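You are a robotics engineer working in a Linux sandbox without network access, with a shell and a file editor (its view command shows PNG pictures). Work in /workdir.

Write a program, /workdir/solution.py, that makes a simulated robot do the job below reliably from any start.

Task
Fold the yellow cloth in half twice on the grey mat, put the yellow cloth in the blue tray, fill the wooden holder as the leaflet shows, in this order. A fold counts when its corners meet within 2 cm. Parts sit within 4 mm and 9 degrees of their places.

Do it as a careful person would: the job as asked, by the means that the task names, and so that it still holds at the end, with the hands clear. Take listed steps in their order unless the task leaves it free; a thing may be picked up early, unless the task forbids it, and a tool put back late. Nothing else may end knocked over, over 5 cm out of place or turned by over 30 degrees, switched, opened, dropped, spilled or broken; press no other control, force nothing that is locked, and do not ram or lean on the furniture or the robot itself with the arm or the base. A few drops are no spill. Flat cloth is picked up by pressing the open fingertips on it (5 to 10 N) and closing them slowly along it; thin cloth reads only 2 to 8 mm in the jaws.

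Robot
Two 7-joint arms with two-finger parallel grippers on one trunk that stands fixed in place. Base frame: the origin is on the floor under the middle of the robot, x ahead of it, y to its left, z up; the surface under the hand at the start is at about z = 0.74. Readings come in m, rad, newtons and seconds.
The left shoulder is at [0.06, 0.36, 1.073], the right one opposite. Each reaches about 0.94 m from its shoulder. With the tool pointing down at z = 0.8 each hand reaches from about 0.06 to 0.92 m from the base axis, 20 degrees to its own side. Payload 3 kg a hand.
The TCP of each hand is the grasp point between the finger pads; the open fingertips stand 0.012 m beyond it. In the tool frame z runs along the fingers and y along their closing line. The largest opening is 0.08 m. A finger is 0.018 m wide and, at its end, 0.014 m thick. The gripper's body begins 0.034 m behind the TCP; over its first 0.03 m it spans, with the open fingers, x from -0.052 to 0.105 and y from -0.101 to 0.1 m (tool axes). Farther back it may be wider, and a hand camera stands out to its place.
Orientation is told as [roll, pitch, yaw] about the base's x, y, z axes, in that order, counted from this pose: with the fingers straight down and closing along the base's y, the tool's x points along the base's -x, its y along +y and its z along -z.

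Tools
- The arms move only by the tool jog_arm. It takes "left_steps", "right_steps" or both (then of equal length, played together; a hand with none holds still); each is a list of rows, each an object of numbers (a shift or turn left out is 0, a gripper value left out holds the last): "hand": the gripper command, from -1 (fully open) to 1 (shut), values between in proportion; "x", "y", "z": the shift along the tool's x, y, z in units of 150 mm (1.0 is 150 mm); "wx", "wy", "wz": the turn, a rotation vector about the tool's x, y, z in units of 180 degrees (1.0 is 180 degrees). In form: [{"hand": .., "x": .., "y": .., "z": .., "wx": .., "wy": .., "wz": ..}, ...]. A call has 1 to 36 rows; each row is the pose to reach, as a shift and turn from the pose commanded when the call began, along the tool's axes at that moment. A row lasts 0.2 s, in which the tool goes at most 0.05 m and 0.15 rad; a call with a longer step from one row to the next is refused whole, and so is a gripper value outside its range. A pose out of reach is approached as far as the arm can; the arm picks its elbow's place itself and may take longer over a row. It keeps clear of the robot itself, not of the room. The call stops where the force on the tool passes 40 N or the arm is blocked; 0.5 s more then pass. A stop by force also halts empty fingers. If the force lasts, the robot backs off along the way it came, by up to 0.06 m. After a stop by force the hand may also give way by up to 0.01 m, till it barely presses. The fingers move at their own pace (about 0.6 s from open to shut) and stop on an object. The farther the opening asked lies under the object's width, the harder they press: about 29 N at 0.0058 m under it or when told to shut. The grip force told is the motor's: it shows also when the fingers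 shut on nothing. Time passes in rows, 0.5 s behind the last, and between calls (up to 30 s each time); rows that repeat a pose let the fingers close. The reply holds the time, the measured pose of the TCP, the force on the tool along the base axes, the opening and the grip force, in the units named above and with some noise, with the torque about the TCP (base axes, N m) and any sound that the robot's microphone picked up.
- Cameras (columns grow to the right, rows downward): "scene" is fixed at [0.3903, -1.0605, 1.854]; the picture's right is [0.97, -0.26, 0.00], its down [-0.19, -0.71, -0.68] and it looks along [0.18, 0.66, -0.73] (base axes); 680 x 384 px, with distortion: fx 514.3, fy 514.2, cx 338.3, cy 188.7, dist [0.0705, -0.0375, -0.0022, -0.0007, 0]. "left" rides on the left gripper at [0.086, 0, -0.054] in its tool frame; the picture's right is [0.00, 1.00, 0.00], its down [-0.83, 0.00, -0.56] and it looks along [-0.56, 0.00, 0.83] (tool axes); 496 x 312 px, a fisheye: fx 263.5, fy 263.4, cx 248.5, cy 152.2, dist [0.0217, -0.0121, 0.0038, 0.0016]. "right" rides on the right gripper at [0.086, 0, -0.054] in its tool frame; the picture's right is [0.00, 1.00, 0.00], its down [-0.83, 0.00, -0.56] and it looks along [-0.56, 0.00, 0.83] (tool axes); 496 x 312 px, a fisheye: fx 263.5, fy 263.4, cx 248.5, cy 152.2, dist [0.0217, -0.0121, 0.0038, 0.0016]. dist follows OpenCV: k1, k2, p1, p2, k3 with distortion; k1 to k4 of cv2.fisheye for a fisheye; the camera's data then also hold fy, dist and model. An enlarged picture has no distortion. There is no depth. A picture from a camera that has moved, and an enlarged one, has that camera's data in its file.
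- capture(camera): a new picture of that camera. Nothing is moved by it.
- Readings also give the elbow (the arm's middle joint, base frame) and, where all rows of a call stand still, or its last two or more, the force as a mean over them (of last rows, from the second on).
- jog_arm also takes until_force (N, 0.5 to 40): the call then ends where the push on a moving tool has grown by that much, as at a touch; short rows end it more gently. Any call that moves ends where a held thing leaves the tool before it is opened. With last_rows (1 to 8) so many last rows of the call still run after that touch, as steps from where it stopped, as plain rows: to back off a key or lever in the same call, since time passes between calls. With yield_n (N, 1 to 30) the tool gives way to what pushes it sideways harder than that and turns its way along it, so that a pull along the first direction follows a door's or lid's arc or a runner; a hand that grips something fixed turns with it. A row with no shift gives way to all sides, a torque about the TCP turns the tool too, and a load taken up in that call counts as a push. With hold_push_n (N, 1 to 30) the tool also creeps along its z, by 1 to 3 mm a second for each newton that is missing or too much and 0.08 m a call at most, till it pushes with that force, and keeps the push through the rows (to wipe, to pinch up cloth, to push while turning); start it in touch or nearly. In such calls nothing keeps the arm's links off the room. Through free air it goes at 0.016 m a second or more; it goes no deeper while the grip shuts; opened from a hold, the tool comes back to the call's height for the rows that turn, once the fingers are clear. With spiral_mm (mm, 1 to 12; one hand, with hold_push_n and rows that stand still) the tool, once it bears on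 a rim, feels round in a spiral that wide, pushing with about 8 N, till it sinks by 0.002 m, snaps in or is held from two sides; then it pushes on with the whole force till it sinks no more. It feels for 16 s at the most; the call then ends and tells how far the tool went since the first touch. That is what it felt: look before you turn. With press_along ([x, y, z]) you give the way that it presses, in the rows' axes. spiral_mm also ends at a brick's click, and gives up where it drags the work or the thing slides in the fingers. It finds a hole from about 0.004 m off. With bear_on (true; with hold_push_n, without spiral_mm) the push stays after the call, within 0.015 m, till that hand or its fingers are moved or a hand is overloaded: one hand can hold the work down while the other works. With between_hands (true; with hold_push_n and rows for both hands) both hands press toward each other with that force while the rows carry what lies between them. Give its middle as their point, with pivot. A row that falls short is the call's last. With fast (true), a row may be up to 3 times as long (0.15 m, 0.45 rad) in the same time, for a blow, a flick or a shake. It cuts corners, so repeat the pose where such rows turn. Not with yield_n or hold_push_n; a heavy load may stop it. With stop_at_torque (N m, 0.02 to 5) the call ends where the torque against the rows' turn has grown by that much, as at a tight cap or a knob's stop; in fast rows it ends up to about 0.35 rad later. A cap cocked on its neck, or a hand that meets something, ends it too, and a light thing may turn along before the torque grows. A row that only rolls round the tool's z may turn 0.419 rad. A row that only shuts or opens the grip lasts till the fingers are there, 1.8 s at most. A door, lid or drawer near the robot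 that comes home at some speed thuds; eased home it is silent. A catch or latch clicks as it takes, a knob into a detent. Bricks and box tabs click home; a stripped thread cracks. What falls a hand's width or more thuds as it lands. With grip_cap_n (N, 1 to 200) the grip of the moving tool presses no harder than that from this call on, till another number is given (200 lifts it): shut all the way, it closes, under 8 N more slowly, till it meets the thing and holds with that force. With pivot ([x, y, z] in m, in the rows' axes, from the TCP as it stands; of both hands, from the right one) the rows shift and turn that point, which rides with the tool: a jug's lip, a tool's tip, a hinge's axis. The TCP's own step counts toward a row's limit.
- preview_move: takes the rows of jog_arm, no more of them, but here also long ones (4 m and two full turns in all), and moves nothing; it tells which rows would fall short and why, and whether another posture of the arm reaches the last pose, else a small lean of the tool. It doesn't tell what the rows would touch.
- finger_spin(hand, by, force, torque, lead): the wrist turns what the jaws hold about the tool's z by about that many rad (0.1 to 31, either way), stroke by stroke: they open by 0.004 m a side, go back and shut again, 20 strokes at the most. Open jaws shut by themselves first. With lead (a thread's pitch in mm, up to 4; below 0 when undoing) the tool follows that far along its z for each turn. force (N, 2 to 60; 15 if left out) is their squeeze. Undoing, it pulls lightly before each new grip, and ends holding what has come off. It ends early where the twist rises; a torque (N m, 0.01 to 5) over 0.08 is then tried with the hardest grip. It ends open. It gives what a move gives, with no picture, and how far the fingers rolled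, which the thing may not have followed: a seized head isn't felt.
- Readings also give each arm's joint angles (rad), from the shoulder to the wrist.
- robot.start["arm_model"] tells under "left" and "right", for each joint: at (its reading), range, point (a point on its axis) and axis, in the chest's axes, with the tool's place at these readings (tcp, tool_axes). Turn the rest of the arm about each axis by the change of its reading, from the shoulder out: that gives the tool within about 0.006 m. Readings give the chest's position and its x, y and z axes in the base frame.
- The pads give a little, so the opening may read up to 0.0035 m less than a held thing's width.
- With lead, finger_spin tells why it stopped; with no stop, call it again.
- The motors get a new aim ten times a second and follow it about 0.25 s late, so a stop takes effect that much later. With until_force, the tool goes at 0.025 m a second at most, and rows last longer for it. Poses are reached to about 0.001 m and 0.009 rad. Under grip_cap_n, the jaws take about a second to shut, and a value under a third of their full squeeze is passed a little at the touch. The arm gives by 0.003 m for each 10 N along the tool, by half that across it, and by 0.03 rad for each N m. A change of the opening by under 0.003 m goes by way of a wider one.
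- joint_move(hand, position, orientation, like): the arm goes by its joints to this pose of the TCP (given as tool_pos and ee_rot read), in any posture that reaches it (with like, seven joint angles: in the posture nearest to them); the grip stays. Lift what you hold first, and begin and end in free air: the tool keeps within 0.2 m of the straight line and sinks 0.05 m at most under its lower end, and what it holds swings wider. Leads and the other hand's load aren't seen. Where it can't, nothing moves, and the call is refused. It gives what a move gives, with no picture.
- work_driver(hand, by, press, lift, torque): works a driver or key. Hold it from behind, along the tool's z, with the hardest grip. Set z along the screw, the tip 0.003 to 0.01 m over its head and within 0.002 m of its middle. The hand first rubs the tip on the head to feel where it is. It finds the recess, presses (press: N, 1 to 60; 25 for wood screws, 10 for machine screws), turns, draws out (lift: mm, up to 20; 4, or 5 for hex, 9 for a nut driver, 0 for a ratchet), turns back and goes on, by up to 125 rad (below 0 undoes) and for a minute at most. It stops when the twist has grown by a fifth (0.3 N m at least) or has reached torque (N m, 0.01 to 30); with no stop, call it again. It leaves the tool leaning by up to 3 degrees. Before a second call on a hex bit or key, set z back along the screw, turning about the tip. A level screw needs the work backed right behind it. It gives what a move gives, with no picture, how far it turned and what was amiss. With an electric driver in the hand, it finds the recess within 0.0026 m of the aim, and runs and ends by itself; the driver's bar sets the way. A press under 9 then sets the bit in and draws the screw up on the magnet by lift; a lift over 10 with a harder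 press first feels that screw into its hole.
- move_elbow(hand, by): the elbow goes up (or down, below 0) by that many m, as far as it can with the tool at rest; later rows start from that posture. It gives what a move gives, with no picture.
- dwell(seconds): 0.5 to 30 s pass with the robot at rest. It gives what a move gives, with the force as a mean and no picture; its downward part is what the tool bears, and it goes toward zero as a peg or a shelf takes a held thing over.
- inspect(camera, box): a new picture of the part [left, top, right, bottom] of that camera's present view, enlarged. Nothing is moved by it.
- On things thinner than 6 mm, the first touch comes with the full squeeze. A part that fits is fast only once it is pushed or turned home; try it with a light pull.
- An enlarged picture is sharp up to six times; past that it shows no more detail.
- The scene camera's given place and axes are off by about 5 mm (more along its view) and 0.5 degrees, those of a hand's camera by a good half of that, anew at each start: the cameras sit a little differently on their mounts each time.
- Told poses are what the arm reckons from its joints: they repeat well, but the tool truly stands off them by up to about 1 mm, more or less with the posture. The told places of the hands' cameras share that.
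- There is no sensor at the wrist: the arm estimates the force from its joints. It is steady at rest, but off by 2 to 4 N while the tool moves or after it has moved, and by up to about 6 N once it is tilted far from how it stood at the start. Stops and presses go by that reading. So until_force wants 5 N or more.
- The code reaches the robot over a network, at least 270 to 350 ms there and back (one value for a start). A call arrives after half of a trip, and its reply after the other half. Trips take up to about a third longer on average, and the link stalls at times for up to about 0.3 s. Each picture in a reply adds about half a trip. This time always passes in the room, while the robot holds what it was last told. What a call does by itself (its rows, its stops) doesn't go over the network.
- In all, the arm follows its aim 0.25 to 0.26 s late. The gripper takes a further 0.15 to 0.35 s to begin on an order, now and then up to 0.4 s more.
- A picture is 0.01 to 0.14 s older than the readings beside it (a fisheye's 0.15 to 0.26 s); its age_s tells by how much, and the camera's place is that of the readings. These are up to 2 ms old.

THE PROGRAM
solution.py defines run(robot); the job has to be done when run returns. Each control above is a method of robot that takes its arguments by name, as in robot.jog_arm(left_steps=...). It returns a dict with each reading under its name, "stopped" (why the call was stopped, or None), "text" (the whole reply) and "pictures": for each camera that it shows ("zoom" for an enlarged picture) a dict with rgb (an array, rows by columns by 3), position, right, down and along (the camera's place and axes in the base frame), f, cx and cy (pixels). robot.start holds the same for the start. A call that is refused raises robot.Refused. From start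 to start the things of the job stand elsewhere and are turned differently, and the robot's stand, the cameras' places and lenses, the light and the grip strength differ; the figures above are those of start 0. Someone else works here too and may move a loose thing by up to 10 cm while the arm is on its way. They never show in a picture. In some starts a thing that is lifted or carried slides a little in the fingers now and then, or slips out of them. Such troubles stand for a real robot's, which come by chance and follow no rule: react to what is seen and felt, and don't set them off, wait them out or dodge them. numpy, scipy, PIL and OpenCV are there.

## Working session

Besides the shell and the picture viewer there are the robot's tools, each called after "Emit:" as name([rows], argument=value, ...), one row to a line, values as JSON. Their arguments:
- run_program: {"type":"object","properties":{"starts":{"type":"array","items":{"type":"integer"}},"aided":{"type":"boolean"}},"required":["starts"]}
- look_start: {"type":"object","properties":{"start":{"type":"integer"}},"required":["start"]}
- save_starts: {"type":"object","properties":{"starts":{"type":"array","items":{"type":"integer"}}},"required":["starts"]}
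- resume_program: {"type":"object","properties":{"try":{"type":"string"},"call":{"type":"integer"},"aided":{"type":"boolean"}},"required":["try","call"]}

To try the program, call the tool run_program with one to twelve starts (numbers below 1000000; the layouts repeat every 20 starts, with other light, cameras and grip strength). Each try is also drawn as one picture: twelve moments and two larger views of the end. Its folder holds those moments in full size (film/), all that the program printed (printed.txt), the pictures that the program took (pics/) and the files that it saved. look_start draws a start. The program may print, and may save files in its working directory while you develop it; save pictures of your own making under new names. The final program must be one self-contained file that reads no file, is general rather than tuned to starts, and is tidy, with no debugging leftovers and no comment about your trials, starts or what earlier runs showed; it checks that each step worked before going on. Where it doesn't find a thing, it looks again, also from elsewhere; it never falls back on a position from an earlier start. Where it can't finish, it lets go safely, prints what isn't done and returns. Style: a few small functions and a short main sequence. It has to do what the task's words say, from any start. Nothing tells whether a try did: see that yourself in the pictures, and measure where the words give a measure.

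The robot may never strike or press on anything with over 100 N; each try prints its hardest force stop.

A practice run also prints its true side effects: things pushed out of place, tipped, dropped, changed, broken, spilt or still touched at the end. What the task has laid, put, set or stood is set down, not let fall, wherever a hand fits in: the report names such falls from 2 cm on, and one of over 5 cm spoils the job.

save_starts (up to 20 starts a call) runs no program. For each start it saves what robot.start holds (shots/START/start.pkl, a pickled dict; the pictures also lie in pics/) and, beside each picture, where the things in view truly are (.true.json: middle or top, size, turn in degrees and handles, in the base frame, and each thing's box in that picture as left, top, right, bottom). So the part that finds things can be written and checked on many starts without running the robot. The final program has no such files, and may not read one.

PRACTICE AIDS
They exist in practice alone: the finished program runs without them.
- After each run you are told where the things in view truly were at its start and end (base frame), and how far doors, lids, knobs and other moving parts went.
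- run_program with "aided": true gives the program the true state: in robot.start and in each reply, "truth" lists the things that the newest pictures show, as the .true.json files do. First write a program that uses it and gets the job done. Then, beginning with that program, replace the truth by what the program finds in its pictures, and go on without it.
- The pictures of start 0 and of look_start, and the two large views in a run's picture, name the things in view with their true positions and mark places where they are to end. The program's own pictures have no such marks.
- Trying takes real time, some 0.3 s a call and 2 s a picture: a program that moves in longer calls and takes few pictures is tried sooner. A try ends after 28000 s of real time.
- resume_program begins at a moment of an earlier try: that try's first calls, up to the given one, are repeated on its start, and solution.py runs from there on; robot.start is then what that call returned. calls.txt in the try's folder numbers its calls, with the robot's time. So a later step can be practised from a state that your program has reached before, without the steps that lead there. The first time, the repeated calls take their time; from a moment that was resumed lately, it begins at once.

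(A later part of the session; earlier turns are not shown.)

```bash
cd /workdir && cat build.sh && wc -l src/*.py && cat src/d_parts.py
```

```text
#!/bin/bash
# build.sh [final | extra-file]  : joins src/[a-f]_*.py into solution.py
cd /workdir
if [ "$1" = final ]; then cat src/[a-f]_*.py | grep -v '#dbg$' > solution.py
else cat src/[a-f]_*.py src/dbg.py $1 > solution.py; fi
python3 -c "import ast;ast.parse(open('solution.py').read())"
   176 src/a_base.py
   141 src/b_view.py
   248 src/c_cell.py
   368 src/d_parts.py
    38 src/dbg.py
    32 src/e1.py
    18 src/e2.py
    58 src/e3.py
    11 src/e4.py
    68 src/e5.py
    22 src/e6.py
    13 src/e7.py
    27 src/e8.py
   560 src/e_cloth.py
    48 src/f_main.py
   119 src/xlib.py
  1947 total
# ---------------------------------------------------------------- the parts

HOLDER_TOP = MAT + 0.028
POCKET_FLOOR = MAT + 0.006
LABEL_ARC = 150


def label_direction(part, view):
    """The bearing in which a standing part's label faces, and by how much the picture leaves that open."""
    tone, low, high = part.label
    angles = np.arange(0, 360, 2)
    ring = np.c_[part.place[:2] + way(angles) * part.radius, np.full(len(angles), MAT)]
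    points = ring[:, None] + np.linspace((0, 0, low), (0, 0, high), 7)
    shown = ramp((unit(view.eye[:2] - ring[:, :2]) * way(angles)).sum(1), 0.25, 0.5) * view.at("clear", points).mean(1)
    evidence = shown * (2 * view.at(tone, points).mean(1) - 1) * (1 if tone == "green" else -1)
    marks = (abs(wrap(angles[:, None] - angles)) <= LABEL_ARC / 2) @ evidence
    likely = angles[marks > marks.max() - 0.9]
    middle = bearing(way(likely).sum(0))
    return middle, abs(wrap(likely - middle)).max()


def is_reversed(part, view):
    """Whether the jar, alike at both ends, has its green label nearer to the end that was taken for its foot."""
    wall = turned(*((z, part.radius - 0.001) for z in np.linspace(-0.02, 0.02, 21)))
    points, axis = (placed(wall * (k, k, 1), part.place) for k in (1, 0))
    green = view.at("green", points) * ((unit(points - axis) * unit(view.eye - points)).sum(1) > 0.2)
    return green @ (wall[:, 2] - 0.001) < -0.012


def locate(cell, part, read_label):
    """Looks at a loose part from close by. The yaw of a labelled one is then 0 when its label faces the robot."""
    yaw = 0
    for attempt in range(6):
        aim = part.place[:2]
        view = look_at(cell, "right", aim, yaw)
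        notice_changes(cell, view, part)
        if not find(cell, part, [view]):
            find_all(cell, [part])
            park(cell, "left")
            yaw += 60
        elif norm(part.place[:2] - aim) < 0.03:
            if part.label and "green" in part.label and is_reversed(part, view):
                part.place[3 if part.place[4] else 4] += 180
                log(cell, "REVERSED", part.place)  #dbg
            if not (part.label and read_label) or part.place[4]:
                return
            facing, doubt = label_direction(part, view)
            aside = wrap(bearing(view.eye[:2] - part.place[:2]) - facing)
            part.place[3] = facing + 180
            log(cell, "label", wrap(part.place[3]), doubt, round(aside), "true", wrap(truth(cell, part.name).get("yaw", np.nan) + 90))  #dbg
            if doubt <= 7 and (50 < abs(aside) < 98 or attempt > 2):
                return
            edges = wrap(facing + 180 + vec(80, -80), easy_yaw("right", aim))
            yaw = edges[np.argmin(abs(edges - easy_yaw("right", aim)))]
    raise Trouble(f"the {part.name} does not show clearly")


def grasp_pose(part, place, grasp, opening):
    """The right hand's pose on a part at a place; a grasp is (spin, pitch, height) on the part."""
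    spin, pitch, height = grasp
    axes = Rotation.from_euler("ZYZ", place[3:6], degrees=True) * Rotation.from_euler("ZY", (spin, -pitch), degrees=True)
    position = placed(vec(0, 0, height - part.height / 2)[None], place)[0]
    return hand_pose("right", position, axes.as_matrix() @ FINGERS_DOWN, opening)


def held_width(part):
    return 2 * part.radius if part.place[4] else part.grip_width


def pick_pose(part, place, grasp):
    pose = grasp_pose(part, place, grasp, held_width(part) + 0.018)
    return moved(pose, up=max(0, MAT + 0.0165 - pose[2]))


def grasps_on(part):
    """Ways to take a part as it is. On a lying one the first three lean so that it can be stood up."""
    if not part.place[4]:
        return grid((0, 180) if part.period else range(0, 360, 15), (0, 12, -12, 24, -24), part.grips)
    if part.place[4] == 180:
        return np.array([(0, 112, part.height - part.waist), (180, -140, part.height - part.waist)])
    upright = [(spin, 90 - spin, share * part.height) for spin in (0, 180) for share in (0.15, 0.4, 0.6, 0.85)]
    return np.array([(0, 50, part.waist), (0, 40, part.waist), (180, -68, part.waist)] + upright) - (part.place[5], 0, 0)


def strain(pose, points):
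    """What speaks against a pose of the right hand; infinite where it is out of reach or would touch something."""
    too_low = norm(pose[4:6]) > 70 or lowest_point(pose) < MAT + 0.003
    bent_back = pose[4:6] @ unit(pose[:2] - shoulder("right")[:2]) > 36
    if too_low or bent_back or not all(within_reach("right", moved(pose, up=up)) for up in (0, 0.06)):
        return np.inf
    room = clearance(pose, points)
    return np.inf if room < 0.003 else 0.02 / min(room, 0.015) + (abs(pose[3] - easy_yaw("right", pose)) / 140) ** 4


def plan_grasp(cell, part, goals, *but):
    """The best grasp with which the part can be taken and put at one of the goals, and that goal; or None."""
    points = cell.obstacles(part, *but)
    plans = []
    for grasp in grasps_on(part):
        cost = strain(pick_pose(part, part.place, grasp), points) + abs(grasp[1]) / 20 + 150 * abs(grasp[2] - 0.45 * part.height)
        if np.isfinite(cost):
            plans += [(cost + strain(grasp_pose(part, goal, grasp, held_width(part) + 0.012), points) + extra, grasp, goal)
                      for goal, extra in goals if np.isfinite(extra)]
    for cost, grasp, goal in sorted(plans, key=lambda plan: plan[0])[:1]:
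        if np.isfinite(cost):
            log(cell, "plan", part.name, round(cost, 2), grasp, goal, pick_pose(part, part.place, grasp), grasp_pose(part, goal, grasp, 0))  #dbg
            return grasp, goal
    return None


def pick(cell, part, grasp):
    """Takes hold of a part after a last look. Gives the part's frame in tool axes, or None if it got away."""
    planned, pose = part.place.copy(), pick_pose(part, part.place, grasp)
    cell.go("right", moved(pose, z=max(pose[2] + 0.05, part.place[2] * 2 - MAT + 0.03), opening=0.08))
    view = cell.look("right")
    notice_changes(cell, view, part)
    if not planned[4] and not (find(cell, part, [view], least=0.3) and norm(part.place[:3] - planned[:3]) < 0.008):
        return None
    part.place[3] = wrap(part.place[3], planned[3], part.period) if part.period else planned[3]
    pose = pick_pose(part, part.place, grasp)
    if clearance(pose, cell.obstacles(part)) < 0.001:
        return None
    above = moved(pose, z=cell.pose("right")[2])
    cell.must_move({"right": [above] * 3})
    if cell.move({"right": [pose]}, 0.01, until_force=10):
        cell.move({"right": [pose]})
        cell.move({"right": [moved(pose, opening=part.grip_width - 0.012), moved(pose, opening=0), moved(pose, opening=0)]}, 0.004)
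        log(cell, "gripped", cell.width("right"), cell.pose("right") - pose, truth(cell, part.name))  #dbg
        if cell.width("right") > 0.007:
            return frame(part.place, cell.pose("right"))
    cell.move({"right": [moved(cell.pose("right"), opening=pose[6])] * 3 + [above]})
    return None


def frame(place, pose):
    """The middle and axes, in tool axes, of a thing at a place that the jaws have centred between them."""
    tool = tool_axes(pose)
    return (place[:3] - pose[:3]) @ tool * (1, 0, 1), tool.T @ Rotation.from_euler("ZYZ", place[3:6], degrees=True).as_matrix()


def carrying_pose(hold, goal):
    """The right hand's pose that brings the held part to a place."""
    tool = Rotation.from_euler("ZYZ", goal[3:6], degrees=True).as_matrix() @ hold[1].T
    return hand_pose("right", goal[:3] - tool @ hold[0], tool, 0)


def carry(cell, part, hold, goal):
    """Brings the held part to a little above a place. Gives a picture from there and the new hold, if it has slid."""
    pose = moved(carrying_pose(hold, goal), up=0.025 + (goal[2] - part.height / 2 > MAT + 0.001) * (HOLDER_TOP - POCKET_FLOOR))
    load = hold[0] + part.bulk @ hold[1].T
    load = part, np.vstack([load, load - 0.012 * tool_axes(pose)[2]])
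    if cell.pose("right")[2] < MAT + 0.035:
        raised = moved(cell.pose("right"), up=0.16)
        cell.move({"right": [stretched("right", raised), stretched("right", vec(raised[:4], 0, 0, 0))]}, 0.03)
    cell.move({"right": cell.route("right", pose, pose[2], load)}, 0.03)
    part.place[:2] = cell.pose("right")[:2]
    if cell.width("right") < 0.006 or cell.now["stopped"]:
        raise Trouble(f"the {part.name} slipped")
    view = cell.look("right")
    return view, None if goal[4] else slid_hold(cell, view, part, hold)


def slid_hold(cell, view, part, hold):
    """The hold as the picture shows it, if the part has slid down or tipped between the pads; else None."""
    yaw = bearing(view.tool[:, 1]) - 90
    plane = Rotation.from_euler("z", yaw, degrees=True).as_matrix()
    axes, pivot = plane.T @ view.tool @ hold[1], view.tcp - (0, 0, 0.006)
    arm = (view.tcp + view.tool @ hold[0] - pivot) @ plane

    def places(slides):
        middles = Rotation.from_euler("y", slides[:, 2:], degrees=True).apply(arm + slides[:, [0, 2, 1]] * (1, 0, -1))
        return np.c_[pivot + middles @ plane.T, slides[:, 2:] * (0, 1, 0) + (yaw, np.degrees(np.arcsin(axes[0, 2])), bearing(axes[:2, 0]))]

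    def score(slides, gap):
        return likeness([view], part, places(slides), gap) - 15 * abs(slides[:, 0])

    slide, mark = best_fit(score, grid((-0.002, 0, 0.002), np.arange(0, 0.025, 0.002), range(-24, 25, 2)),
                           np.diag([0.001, 0.0015, 1.5]), 0.002, 0.0007)
    before = score(np.zeros((1, 3)), 0.001)[0]
    log(cell, "in hand", slide, round(before, 2), round(mark, 2), "width", cell.width("right"), "true", truth(cell, part.name).get("centre", np.nan) - places(np.zeros((1, 3)))[0, :3], truth(cell, part.name).get("tilt"))  #dbg
    view.cover(placed(part.bulk * 1.1, places(slide[None] * (mark > 0.33))[0]))
    if mark > max(0.33 if slide[1] > 0.008 else 0.5, 1.4 * before) and norm(slide / (0.0035, 0.005, 4)) > 1:
        return frame(places(slide[None])[0], hand_pose("right", view.tcp, view.tool, 0))
    return None


def let_go(cell, part):
    pose = moved(cell.pose("right"), up=0.0005)
    loose = moved(pose, opening=max(cell.width("right"), part.grip_width) + 0.012)
    cell.opening["right"] = cell.width("right") - 0.004
    cell.move({"right": [loose] * 2}, 0.003)
    cell.must_move({"right": [moved(loose, z=MAT + 0.145)]}, 0.025)


def rim(x, y, *size):
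    """Points on a circle or a rectangle, each with its way outward."""
    if len(size) == 1:
        ring = way(np.arange(0, 360, 15))
        return np.c_[(x, y) + ring * size, ring]
    sides = np.repeat(way(np.arange(0, 360, 90)), 6, 0)
    return np.c_[(x, y) + (sides + np.tile(np.linspace(-0.75, 0.75, 6), 4)[:, None] * sides[:, ::-1]) * size, sides]


def find_pockets(cell, view):
    """Sets the holder's place exactly, by the pockets that nothing hides. Tells whether they showed."""
    rims = np.vstack([rim(0, 0, 0.0545, 0.0945) * (1, 1, -1, -1)] + [rim(*part.pocket) for part in cell.parts if not part.seated])
    for part in cell.parts:
        if part.seated:
            view.cover(placed(part.bulk * 1.1, part.place))

    def score(places, gap):
        bright, dark = (placed(np.c_[rims[:, :2] + k * rims[:, 2:], np.full(len(rims), 0.014)], places) for k in (gap, -gap))
        shown = view.at("clear", bright) * view.at("clear", dark)
        contrast = np.tanh(2 * (view.at("light", bright) - view.at("light", dark))) * view.at("wood", bright)
        return (shown * contrast).sum(1) / (shown.sum(1) + 10)

    near = np.arange(-0.012, 0.0121, 0.003)
    guesses = cell.holder.place + grid(near, near, [0], (-4, -2, 0, 2, 4), [0], [0])
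    place, mark = best_fit(score, guesses, np.diag([0.002, 0.002, 0, 1.2, 0, 0])[[0, 1, 3]], 0.003, 0.0007)
    seen(cell, cell.holder, place, mark)  #dbg
    if mark > 0.35:
        cell.holder.place = place
        for part in cell.parts:
            if part.seated:
                part.place = pocket_place(cell, part)
    return mark > 0.35


def check_holder(cell):
    """Looks at the holder from above, and finds it anew if it has been moved."""
    for _ in range(3):
        view = look_at(cell, "right", cell.holder.place[:2] - (0.03, 0), 0, MAT + 0.17)
        if find_pockets(cell, view):
            return view
        if not find(cell, cell.holder, [view], least=0.4):
            find_all(cell, [cell.holder])
            park(cell, "left")
    raise Trouble("the holder's pockets do not show")


def pocket_place(cell, part, spin=0):
    spot = placed(vec(part.pocket[:2], 0)[None], cell.holder.place)[0, :2]
    return vec(spot, POCKET_FLOOR + part.height / 2, cell.holder.place[3], 0, spin)


def insert(cell, part, hold, spin):
    """Lowers the held part into its pocket, feeling for it if it meets the rim, and lets go once it is down."""
    for _ in range(4):
        view, slid = carry(cell, part, hold, pocket_place(cell, part, spin))
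        if slid:
            hold = slid
            break
        if not find_pockets(cell, view):
            find(cell, cell.holder, [view], least=0.3)
            continue
        seat = carrying_pose(hold, pocket_place(cell, part, spin))
        over_rim = moved(seat, up=HOLDER_TOP - POCKET_FLOOR + 0.004)
        cell.move({"right": [moved(over_rim, up=0.02)]})
        if cell.move({"right": [over_rim]}, 0.005, until_force=7):
            cell.move({"right": [over_rim]})
            log(cell, "over rim", cell.pose("right") - over_rim, truth(cell, part.name).get("centre", np.nan) - pocket_place(cell, part)[:3])  #dbg
            cell.move({"right": [moved(seat, up=-0.006)]}, 0.004, until_force=7)
        log(cell, "lowered", cell.pose("right") - seat, cell.now["right_ft_force"], truth(cell, part.name))  #dbg
        if cell.pose("right")[2] > seat[2] + 0.005:
            cell.move({"right": [cell.pose("right")] * 3}, hold_push_n=7, spiral_mm=5,
                      press_along=(-tool_axes(seat)[2]).tolist())
            log(cell, "SPIRAL", cell.pose("right") - seat, cell.now["stopped"], cell.now["text"][-150:].replace("\n", " "), truth(cell, part.name))  #dbg
        if cell.pose("right")[2] < seat[2] + 0.012:
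            return let_go(cell, part)
    set_down(cell, part, hold, vec(next(free_spots(cell, part)), MAT + part.height / 2, cell.holder.place[3], 0, spin))
    raise Trouble(f"the {part.name} did not go into its pocket")


def set_down(cell, part, hold, goal):
    """Stands the held part on the mat."""
    pose = carrying_pose(carry(cell, part, hold, goal)[1] or hold, goal)
    cell.move({"right": [moved(pose, up=0.022)]})
    cell.move({"right": [moved(pose, up=-0.008)]}, 0.004, until_force=6)
    log(cell, "set down", cell.pose("right") - pose, truth(cell, part.name))  #dbg
    part.place = goal.copy()
    let_go(cell, part)


def free_spots(cell, part, left_limit=0.1):
    """Good spots on the mat, the best first: right of the limit, in easy reach and with room around them."""
    spots = grid(cell.front + np.arange(0.06, 0.33, 0.01), np.arange(cell.right_end + 0.06, 0.1, 0.01))
    room = cKDTree(np.vstack([cell.obstacles(part)[:, :2], cell.cloth])).query(spots)[0] - part.radius
    for other in cell.parts:
        if other.place[4] and other is not part:
            room = np.minimum(room, norm(spots - other.place[:2]) - 0.11)
    if len(cell.cloth) > 2:
        room -= [cv2.pointPolygonTest(np.float32(cell.cloth), tuple(spot), False) > 0 for spot in spots]
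    inland = np.minimum(spots[:, 0] - cell.front, spots[:, 1] - cell.right_end)
    excess = np.maximum(spots[:, 1] + part.radius - left_limit, norm(spots - shoulder("right")[:2]) - 0.76).clip(0)
    marks = room.clip(max=0.06) + 0.2 * inland.clip(max=0.11) - 0.05 * norm(spots - part.place[:2]) - 9 * excess
    fair = marks.max() - 0.025
    while marks.max() > fair:
        best = spots[marks.argmax()]
        marks -= norm(spots - best) < 0.05
        yield best


def restand(cell, part, left_limit):
    """Stands a part on a free spot, turned about as it is to sit, or else lays it where it can be stood up."""
    period = 360 if part.label else part.period
    turns = {spin: abs(wrap(spin, 0, period)) / 40 if period and not part.place[4] else 0 for spin in range(0, 360, 30)}
    choices = [[(vec(spot, MAT + part.height / 2, 0, 0, spin), cost) for spin, cost in turns.items()]
               for spot in free_spots(cell, part, 0.1 if part.place[4] else left_limit)]
    if part.place[4]:
        points = cell.obstacles(part)
        places = [vec(spot, part.place[2], yaw, 90, part.place[5]) for spot in free_spots(cell, part) for yaw in range(0, 360, 30)]
        choices.append([(place, 3 * strain(pick_pose(part, place, (-place[5], 50, part.waist)), points)) for place in places])
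        if part.place[4] == 180:
            part.place = min((vec(part.place[:3], yaw, 180, 0) for yaw in turns),
                             key=lambda place: min(strain(pick_pose(part, place, grasp), points) for grasp in grasps_on(part)))
    for goals in choices:
        plan = plan_grasp(cell, part, goals)
        if plan:
            hold = pick(cell, part, plan[0])
            if hold:
                set_down(cell, part, hold, plan[1])
            return True
    return False


def make_room(cell, part, goals=(), left_limit=0.1):
    """Moves a loose part that blocks this one's way to its goals, else the part itself, else a neighbour."""
    loose = sorted((other for other in cell.parts if not other.seated), key=lambda other: norm((other.place - part.place)[:2]))
    for other in [other for other in loose[1:] if goals and plan_grasp(cell, part, goals, other)] + loose[:3]:
        if other is not part:
            locate(cell, other, False)
        if restand(cell, other, left_limit):
            return
    raise Trouble(f"the hand cannot get at the {part.name}")


def is_seated(cell, part):
    """Looks whether the part stands in its pocket."""
    part.place = pocket_place(cell, part)
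    view = look_at(cell, "right", cell.holder.place[:2] - (0.03, 0), 0, MAT + 0.17)
    mark = likeness([view], part, part.place[None], 0.003)[0]
    log(cell, "SEATED", part.name, mark, truth(cell, part.name))  #dbg
    part.seated = mark > 0.1
    return part.seated


def seat_part(cell, part):
    """One go at bringing a part into its pocket, or at least to where that can be done. Tells whether it sits."""
    locate(cell, part, True)
    spins = [] if part.place[4] else [0] if part.label else range(0, 360, part.period or 30)
    goals = [(pocket_place(cell, part, spin), 0) for spin in spins]
    plan = plan_grasp(cell, part, goals)
    if plan is None:
        return make_room(cell, part, goals)
    hold = pick(cell, part, plan[0])
    if hold is None:
        return False
    insert(cell, part, hold, plan[1][5])
    return is_seated(cell, part)


def fill_holder(cell):
    park(cell, "left")
    check_holder(cell)
    for part in cell.parts:
        persist(cell, 10, f"the {part.name} is not in the holder", seat_part, part)
```

```bash
cd /workdir && cat src/f_main.py && cat src/x11.py 2>/dev/null || cat x11.py
```

```text
# ---------------------------------------------------------------- the job

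def lift_off(cell, hand):
    """Opens a hand a little and raises it."""
    pose = moved(cell.pose(hand), opening=min(cell.width(hand) + 0.014, 0.08))
    cell.move({hand: [pose] * 3 + [stretched(hand, moved(pose, z=max(pose[2], MAT + 0.16)))]}, 0.03)


def free_hands(cell):
    """Sets down whatever is held, opens the hands and lifts them clear."""
    for hand in HANDS:
        if hand not in shut_hands(cell) or cell.width(hand) < 0.0008:
            lift_off(cell, hand)
    if any(cell.width(hand) < 0.007 for hand in shut_hands(cell)):
        with suppress(Trouble, cell.robot.Refused):
            lay_out(cell)
    for hand in shut_hands(cell):
        cell.move({hand: [moved(cell.pose(hand), (max(0, cell.front + 0.15 - cell.pose(hand)[0]), 0))]}, 0.01, until_force=8)
        cell.move({hand: [moved(cell.pose(hand), z=MAT + 0.03)]}, 0.01, until_force=6)
        lift_off(cell, hand)


def persist(cell, tries, failure, step, *args):
    """Repeats a step till it reports success."""
    for _ in range(tries):
        try:
            if step(cell, *args):
                return
        except (Trouble, cell.robot.Refused) as trouble:
            print("Trying again:", trouble)
            log(cell, "TROUBLE", trouble)  #dbg
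            free_hands(cell)
    raise Trouble(failure)


def run(robot):
    cell = Cell(robot)
    try:
        persist(cell, 2, "the things of the job were not found", survey)
        persist(cell, 14, "there is no room to fold the cloth; the holder is not filled", clear_lane)
        persist(cell, 3, "the table's edge was not found; cloth and holder are left", feel_edge)
        persist(cell, 30, "the cloth does not lie folded in the tray; the holder is not filled", work_cloth)
        fill_holder(cell)
    except (Trouble, robot.Refused) as trouble:
        print("Not done:", trouble)
        free_hands(cell)
    with suppress(Trouble, robot.Refused):
        park(cell, *HANDS)

def topple(cell, part, rng):
    locate(cell, part, False)
    if part.place[4]: return
    pts = cell.obstacles(part); tree = cKDTree(np.vstack([pts[:, :2], cell.cloth])); c = []
    for a in rng.permutation(np.arange(0, 360, 15)):
        d = way(a); end = part.place[:2] + 0.13 * d
        if end[0] < cell.front + .03 or end[1] < cell.right_end + .05 or tree.query(np.linspace(part.place[:2], end, 8))[0].min() < .03: continue
        p0 = vec(part.place[:2] - (part.radius + .02) * d, MAT + min(part.height + .004, .08), wrap(a, 45, 180), 0, 0, .006); p1 = moved(p0, .07 * d)
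        if min(clearance(p, pts) for p in np.linspace(p0, p1, 5)) > .005 and within_reach("right", p0) and within_reach("right", p1):
            cell.go("right", p0); cell.move({"right": [p1]}, .04); cell.move({"right": [moved(p1, up=.1)]})
            locate(cell, part, False); log(cell, "TOPPLED", part.name, a, truth(cell, part.name)); return

def run(robot):
    global is_reversed
    k = int(robot.start["pictures"]["left"]["rgb"].astype(int).sum()); rng = np.random.default_rng(k)
    cell = Cell(robot); survey(cell); park(cell, "left"); check_holder(cell); part = cell.parts[2]
    def step(cell):
        locate(cell, part, False)
        if truth(cell, part.name)["tilt"] > 45: return True
        part.place[4] = 180; make_room(cell, part)
    persist(cell, 5, "lay", step); log(cell, "LAID", truth(cell, part.name))
    if k % 3:
        def step(cell):
            locate(cell, part, False)
            if abs(truth(cell, part.name)["tilt"] - 90) > 45: return True
            part.place[3] += 180; make_room(cell, part)
        persist(cell, 5, "invert", step); log(cell, "INVERTED", truth(cell, part.name))
    persist(cell, 10, "jar", seat_part, part); log(cell, "DONE", truth(cell, part.name))
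```

```bash
cd /workdir && cat src/a_base.py src/b_view.py
```

```text
"""Folds the yellow cloth twice, lays it in the blue tray and fills the wooden holder.

Lengths are in metres and angles in degrees, in the base frame.
A hand pose is (x, y, z, yaw, lean_x, lean_y, opening); the lean is the way the fingers point.
A thing's place is (x, y, z, yaw, tip, spin): its middle, and turns about its z, y and z.
"""
from contextlib import suppress

import cv2
import numpy as np
from scipy.spatial import cKDTree
from scipy.spatial.transform import Rotation

MAT = 0.74
TIPS = 0.012
HANDS = ("left", "right")
SIDE = {"left": 1, "right": -1}
FINGERS_DOWN = np.diag([-1.0, 1.0, -1.0])


class Trouble(Exception):
    """A step did not work."""


# ---------------------------------------------------------------- geometry

def vec(*parts):
    return np.hstack(parts).astype(float)


def norm(v):
    return np.linalg.norm(v, axis=-1)


def unit(v):
    return v / (norm(v)[..., None] + 1e-12)


def way(angle):
    return np.stack([np.cos(np.radians(angle)), np.sin(np.radians(angle))], -1)


def bearing(v):
    return np.degrees(np.arctan2(v[..., 1], v[..., 0]))


def wrap(angle, near=0.0, period=360.0):
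    return near + (angle - near + period / 2) % period - period / 2


def grid(*axes):
    return np.stack(np.meshgrid(*axes, indexing="ij"), -1).reshape(-1, len(axes)).astype(float)


def leaning(lean):
    return Rotation.from_rotvec(np.radians([lean[1], -lean[0], 0])).as_matrix()


def tool_axes(pose):
    return leaning(pose[4:6]) @ Rotation.from_euler("z", pose[3], degrees=True).as_matrix() @ FINGERS_DOWN


def hand_pose(hand, position, axes, opening):
    """The pose of a tool with these axes; its yaw is counted within the wrist's range."""
    lean = unit(axes[:2, 2]) * np.degrees(np.arccos(np.clip(-axes[2, 2], -1, 1)))
    yaw = bearing((leaning(lean).T @ axes @ FINGERS_DOWN)[:2, 0])
    return vec(position, wrap(yaw, easy_yaw(hand, position)), lean, opening)


def shoulder(hand):
    return vec(0.06, 0.36 * SIDE[hand], 1.073)


def easy_yaw(hand, position):
    """The yaw in the middle of the wrist's range."""
    return bearing(position[:2] - shoulder(hand)[:2]) - 45 * SIDE[hand]


def arm_length(hand, pose):
    """How far the wrist is from the shoulder."""
    along = tool_axes(pose)[:, 2]
    flange = pose[:3] - 0.207 * along - shoulder(hand)
    return norm(flange - 0.088 * unit(flange - along * (flange @ along)))


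def within_reach(hand, pose):
    return 0.27 < arm_length(hand, pose) < 0.706 and abs(pose[3] - easy_yaw(hand, pose)) < 140


def moved(pose, by=(0, 0), up=0.0, z=None, opening=None):
    """A copy of a pose, shifted, set to a height or given another opening."""
    pose = np.array(pose, float)
    pose[:2] += by
    pose[2] = pose[2] + up if z is None else z
    if opening is not None:
        pose[6] = opening
    return pose


def placed(points, places):
    """A thing's own points in the base frame, for one place or for many."""
    places = np.asarray(places, float)
    axes = Rotation.from_euler("ZYZ", places[..., 3:6], degrees=True).as_matrix()
    return places[..., None, :3] + points @ np.swapaxes(axes, -1, -2)


def turned(*profile):
    """Points on the rims of a round solid, from its (height, radius) pairs."""
    return np.array([vec(r * way(a), z) for z, r in profile for a in range(0, 360, 20)])


def block(x, y, z):
    return grid([-x / 2, x / 2], [-y / 2, y / 2], [0, z])


# ---------------------------------------------------------------- the things of the job

class Thing:
    """A rigid thing: the convex solids it shows, by colour, points that fill it, and where it was last seen."""

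    def __init__(self, name, height, radius, solids, bulk=None, **facts):
        if bulk is None:
            rims = np.vstack([points for _, points in solids] + [turned((height, 0.002))])
            bulk = np.vstack([rims[rims[:, 2] > 0][::2] * (1, 1, k) for k in np.linspace(0, 1, 7)])
        self.name, self.height, self.radius = name, height, radius
        self.solids = [(tone, points - (0, 0, height / 2)) for tone, points in solids]
        self.bulk = bulk - (0, 0, height / 2)
        self.place = self.label = self.period = None
        self.seated = False
        self.__dict__.update(facts)


def make_parts():
    """The parts in the leaflet's order. A pocket is (x, y, radius or half sides), a label (colour, low, high).

    A part is taken at one of its grips (heights) when it stands, and at its waist when it lies.
    """
    return [
        Thing("oil bottle", 0.094, 0.0135,
              [("yellow", turned((0, 0.0135), (0.059, 0.0135), (0.067, 0.008))),
               ("red", turned((0.067, 0.008), (0.076, 0.008)))],
              pocket=(0.024, -0.066, 0.015), grips=[0.078], grip_width=0.018, waist=0.08,
              label=("yellow", 0.025, 0.047)),
        Thing("cleaner bottle", 0.1, 0.0185,
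              [("blue", turned((0, 0.0185), (0.072, 0.0185), (0.083, 0.0105))),
               ("white", turned((0.083, 0.0105), (0.1, 0.0105)))],
              pocket=(0.022, -0.012, 0.02), grips=[0.095], grip_width=0.023, waist=0.064,
              label=("blue", 0.028, 0.058)),
        Thing("finger cot jar", 0.058, 0.025,
              [("white", turned((0, 0.024), (0.058, 0.025))), ("white", turned((0.058, 0.0248)))],
              pocket=(0.0, 0.052, 0.0255), grips=[0.05, 0.054], grip_width=0.05, waist=0.048,
              label=("green", 0.031, 0.042)),
        Thing("deburring stone", 0.075, 0.0135,
              [("orange", block(0.0115, 0.0245, 0.075))],
              pocket=(-0.0305, -0.012, 0.007, 0.0135), grips=[0.063, 0.067, 0.071], grip_width=0.025, waist=0.065,
              period=180),
        Thing("dusting brush", 0.094, 0.0115,
              [("black", turned((0, 0.0085), (0.053, 0.0085))),
               ("brown", turned((0.066, 0.008), (0.086, 0.0115), (0.094, 0.008)))],
              pocket=(-0.026, -0.066, 0.01), grips=[0.064, 0.068], grip_width=0.02, waist=0.064),
    ]


def make_box(name, tone, x, y, period):
    top = grid(np.linspace(-x / 2, x / 2, 13), np.linspace(-y / 2, y / 2, 13), [0.014, 0.028])
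    return Thing(name, 0.028, np.hypot(x, y) / 2, [(tone, block(x, y, 0.028))], top, period=period)


def make_leaflet():
    def sheet(across, upward):
        return np.array([(0.084 * (k - 1), y, 0.265 * k) for y, k in grid(across, upward)])

    return Thing("leaflet", 0.265, 0.23, [("white", sheet([-0.21, 0.21], [0, 1]))],
                 sheet(np.linspace(-0.25, 0.25, 26), np.linspace(0, 1, 14)), period=360)


# ---------------------------------------------------------------- pictures

def ramp(x, zero, one):
    return np.clip((x - zero) / (one - zero), 0, 1).astype(np.float32)


def tones(rgb, cast):
    """Maps from 0 to 1 for the colours of the job, rid of the camera's cast and balanced against the grey of the mat."""
    image = cv2.GaussianBlur(np.float32(rgb / cast), (0, 0), 0.6) + 1
    upper = image[:len(image) * 2 // 3].reshape(-1, 3)
    grey = upper[(upper.min(1) > 0.72 * upper.max(1)) & (upper.max(1) > 50)]
    image /= np.median(grey if len(grey) > 500 else image[-8:].reshape(-1, 3), 0)
    hue, sat, val = cv2.split(cv2.cvtColor(image, cv2.COLOR_RGB2HSV))
    hue = (hue + 60) % 360 - 60

    def band(low, high, soft):
        return ramp(hue, low - soft, low) * ramp(hue, high + soft, high) * ramp(val, 0.15, 0.35)

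    return {"yellow": band(40, 62, 4) * ramp(sat, 0.2, 0.6), "blue": band(195, 235, 10) * ramp(sat, 0.2, 0.55),
            "red": band(-20, 10, 12) * ramp(sat, 0.2, 0.6), "orange": band(14, 26, 4) * ramp(sat, 0.25, 0.65),
            "wood": band(27, 37, 4) * ramp(sat, 0.15, 0.42), "green": band(65, 130, 15) * ramp(sat, 0.1, 0.22),
            "brown": band(15, 38, 8) * ramp(sat, 0.06, 0.26) * ramp(val, 1.45, 1.1),
            "white": ramp(val, 0.9, 1.9) * ramp(sat, 0.45, 0.3),
            "black": ramp(val, 0.7, 0.25) * ramp(sat * val, 0.25, 0.1),
            "grey": ramp(sat, 0.3, 0.15) * ramp(val, 0.3, 0.55), "light": np.log(image[..., 0])}


class View:
    """A picture of a hand camera, with the camera's place set right by its measured offset on the mount."""

    def __init__(self, picture, opening, mount):
        told_place, told_axes, offset, cast = mount
        self.lens, self.opening = picture, opening
        self.axes = np.array([picture[k] for k in ("right", "down", "along")])
        self.tool = self.axes.T @ told_axes
        self.tcp = picture["position"] - self.tool @ told_place
        self.eye = picture["position"] + self.tool @ offset
        self.tones = tones(picture["rgb"], cast)
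        self.tones["clear"] = np.ones(picture["rgb"].shape[:2], np.float32)
        for side in (1, -1):
            finger = [(x, side * (self.opening / 2 + y), z) for x in (-0.012, 0.012) for y, z in
                      ((-0.003, 0.013), (0.016, 0.013), (-0.003, -0.01), (0.012, -0.034), (0.04, -0.034))]
            self.cover(self.tcp + finger @ self.tool.T)
        for y in np.arange(-0.1, 0.09, 0.02):
            self.cover(self.tcp + grid([-0.03, 0.03], [y, y + 0.021], [-0.03]) @ self.tool.T)

    def cover(self, solid):
        """Marks the pixels that a convex solid hides."""
        cv2.fillConvexPoly(self.tones["clear"], cv2.convexHull(self.pixels(solid).round().astype(np.int32)), 0)

    def pixels(self, points):
        lens, local = self.lens, (points - self.eye) @ self.axes.T
        off = np.hypot(local[..., 0], local[..., 1]) + 1e-9
        angle = np.arctan2(off, local[..., 2])
        scale = angle * np.polyval(vec(lens["dist"][::-1], 1), np.minimum(angle, 1.4) ** 2) / off
        return local[..., :2] * scale[..., None] * (lens["f"], lens["fy"]) + (lens["cx"], lens["cy"])

    def read(self, tone, pixels):
        flat = np.float32(pixels).reshape(-1, 2)
        rows = np.resize(flat, (len(flat) // 256 + 1, 256, 2))
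        return cv2.remap(self.tones[tone], rows, None, cv2.INTER_LINEAR).ravel()[:len(flat)].reshape(pixels.shape[:-1])

    def at(self, tone, points):
        return self.read(tone, self.pixels(points))


def mount_offset(view):
    """How far the camera sits off its told place, in tool axes, from the edges of the black finger pads."""
    half, long, short = view.opening / 2, np.linspace(-0.005, 0.006, 8), np.linspace(0.002, 0.006, 5)
    edges = np.vstack([grid([0.0096], [half + 0.0081], long, [0], [1], [0]),
                       grid(long + 0.002, [half + 0.0067], [-0.008], [0], [1], [0]),
                       grid([0.0096], half + short, [0.0078], [0], [0], [1]),
                       grid([-0.0054], half + short, [-0.008], [0], [0], [-1])])
    edges = np.vstack([edges, edges * (1, -1, 1, 1, -1, 1)])
    view.tones["pad"] = ramp(view.lens["rgb"].max(2).astype(float), 95, 25)

    def score(offsets, gap):
        points = edges[:, :3] - offsets[:, None]
        inner, outer = (view.at("pad", view.tcp + (points + k * edges[:, 3:]) @ view.tool.T) for k in (-gap, gap))
        return (inner - outer).mean(1)

    span = np.arange(-0.012, 0.0121, 0.0015)
    return best_fit(score, grid(span, span, span), np.eye(3) * 0.001, 0.002, 0.0004)[0]


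def best_fit(score, guesses, steps, gap, fine_gap):
    """Climbs from the best guesses by ever smaller steps; score(candidates, gap) compares across edges."""
    moves = grid(*[[0, -1, 1]] * len(steps)) @ steps
    found = []
    for best in guesses[np.argsort(-score(guesses, gap))[:3]]:
        for scale in 0.7 ** np.arange(11):
            trials = best + moves * scale
            best = trials[score(trials, max(gap * scale, fine_gap)).argmax()]
        found.append((best, score(best[None], max(gap / 2, fine_gap))[0]))
    return max(found, key=lambda pair: pair[1])


def outline_contrast(view, tone, solids, gap):
    """Sum of how much more of a colour lies just inside each solid's outline than just outside, and its weight."""
    corners = view.pixels(solids)
    hull = np.take_along_axis(corners, (corners @ way(np.arange(0, 360, 15)).T).argmax(1)[..., None], 1)
    sides = np.roll(hull, -1, 1) - hull
    reach = np.maximum(gap * view.lens["f"] / norm(solids.mean(1) - view.eye), 0.8)
    outward = (unit(sides)[..., ::-1] * (1, -1) * reach[:, None, None])[:, :, None]
    count = 4 if solids.shape[1] > 8 else 12
    points = hull[:, :, None] + sides[:, :, None] * ((np.arange(count) + 0.5) / count)[:, None]
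    weight = norm(sides)[..., None] / count / (norm(sides).sum(1)[:, None, None] + 1e-6)
    weight = weight * view.read("clear", points - outward) * view.read("clear", points + outward)
    contrast = view.read(tone, points - outward) - view.read(tone, points + outward)
    return (weight * contrast).sum((1, 2)), weight.sum((1, 2))


def likeness(views, thing, places, gap):
    """How well the pictures show the thing at each of these places, from 0 to 1."""
    marks = []
    for tone, points in thing.solids:
        total, weight = np.sum([outline_contrast(view, tone, placed(points, places), gap) for view in views], 0)
        marks.append(np.maximum(total / (weight + 0.2), 1e-3))
    return np.exp(np.mean(np.log(marks), 0))


def search(views, thing, middle, span, tip=0, spin=0):
    """The best place for a thing that stands or lies on the mat within span (x, y) of middle, and its likeness."""
    step = 0.005 if thing.radius < 0.05 else 0.016
    period = 360 if tip else thing.period
    yaws = range(0, 360, 20) if tip else {None: [0], 180: range(-90, 90, 20)}.get(period, range(-40, 41, 10))
    spots = grid(*(m + np.arange(-s, s + 1e-6, step) for m, s in zip(middle, span)), [0])
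    height = -min(placed(points, vec(0, 0, 0, 0, tip, spin))[:, 2].min() for _, points in thing.solids)
    guesses = []
    for yaw in yaws:
        place, hint = vec(0, 0, MAT + height, yaw, tip, spin), 1
        for tone, points in thing.solids:
            probes = points.mean(0) + (0.6 * (points - points.mean(0)) if step > 0.01 else np.zeros((1, 3)))
            hint *= 1e-3 + sum(view.at(tone, spots[:, None] + placed(probes, place)).mean(1) for view in views)
        guesses.append(np.c_[hint, place + np.pad(spots, ((0, 0), (0, 3)))])
    guesses = np.vstack(guesses)
    steps = np.diag([step, step, 0, 8, 0, 0])[[0, 1, 3][:2 + (period is not None)]] * 0.7
    return best_fit(lambda trials, gap: likeness(views, thing, trials, gap),
                    guesses[np.argsort(-guesses[:, 0])[:1500], 1:], steps, step, 0.0007)
```

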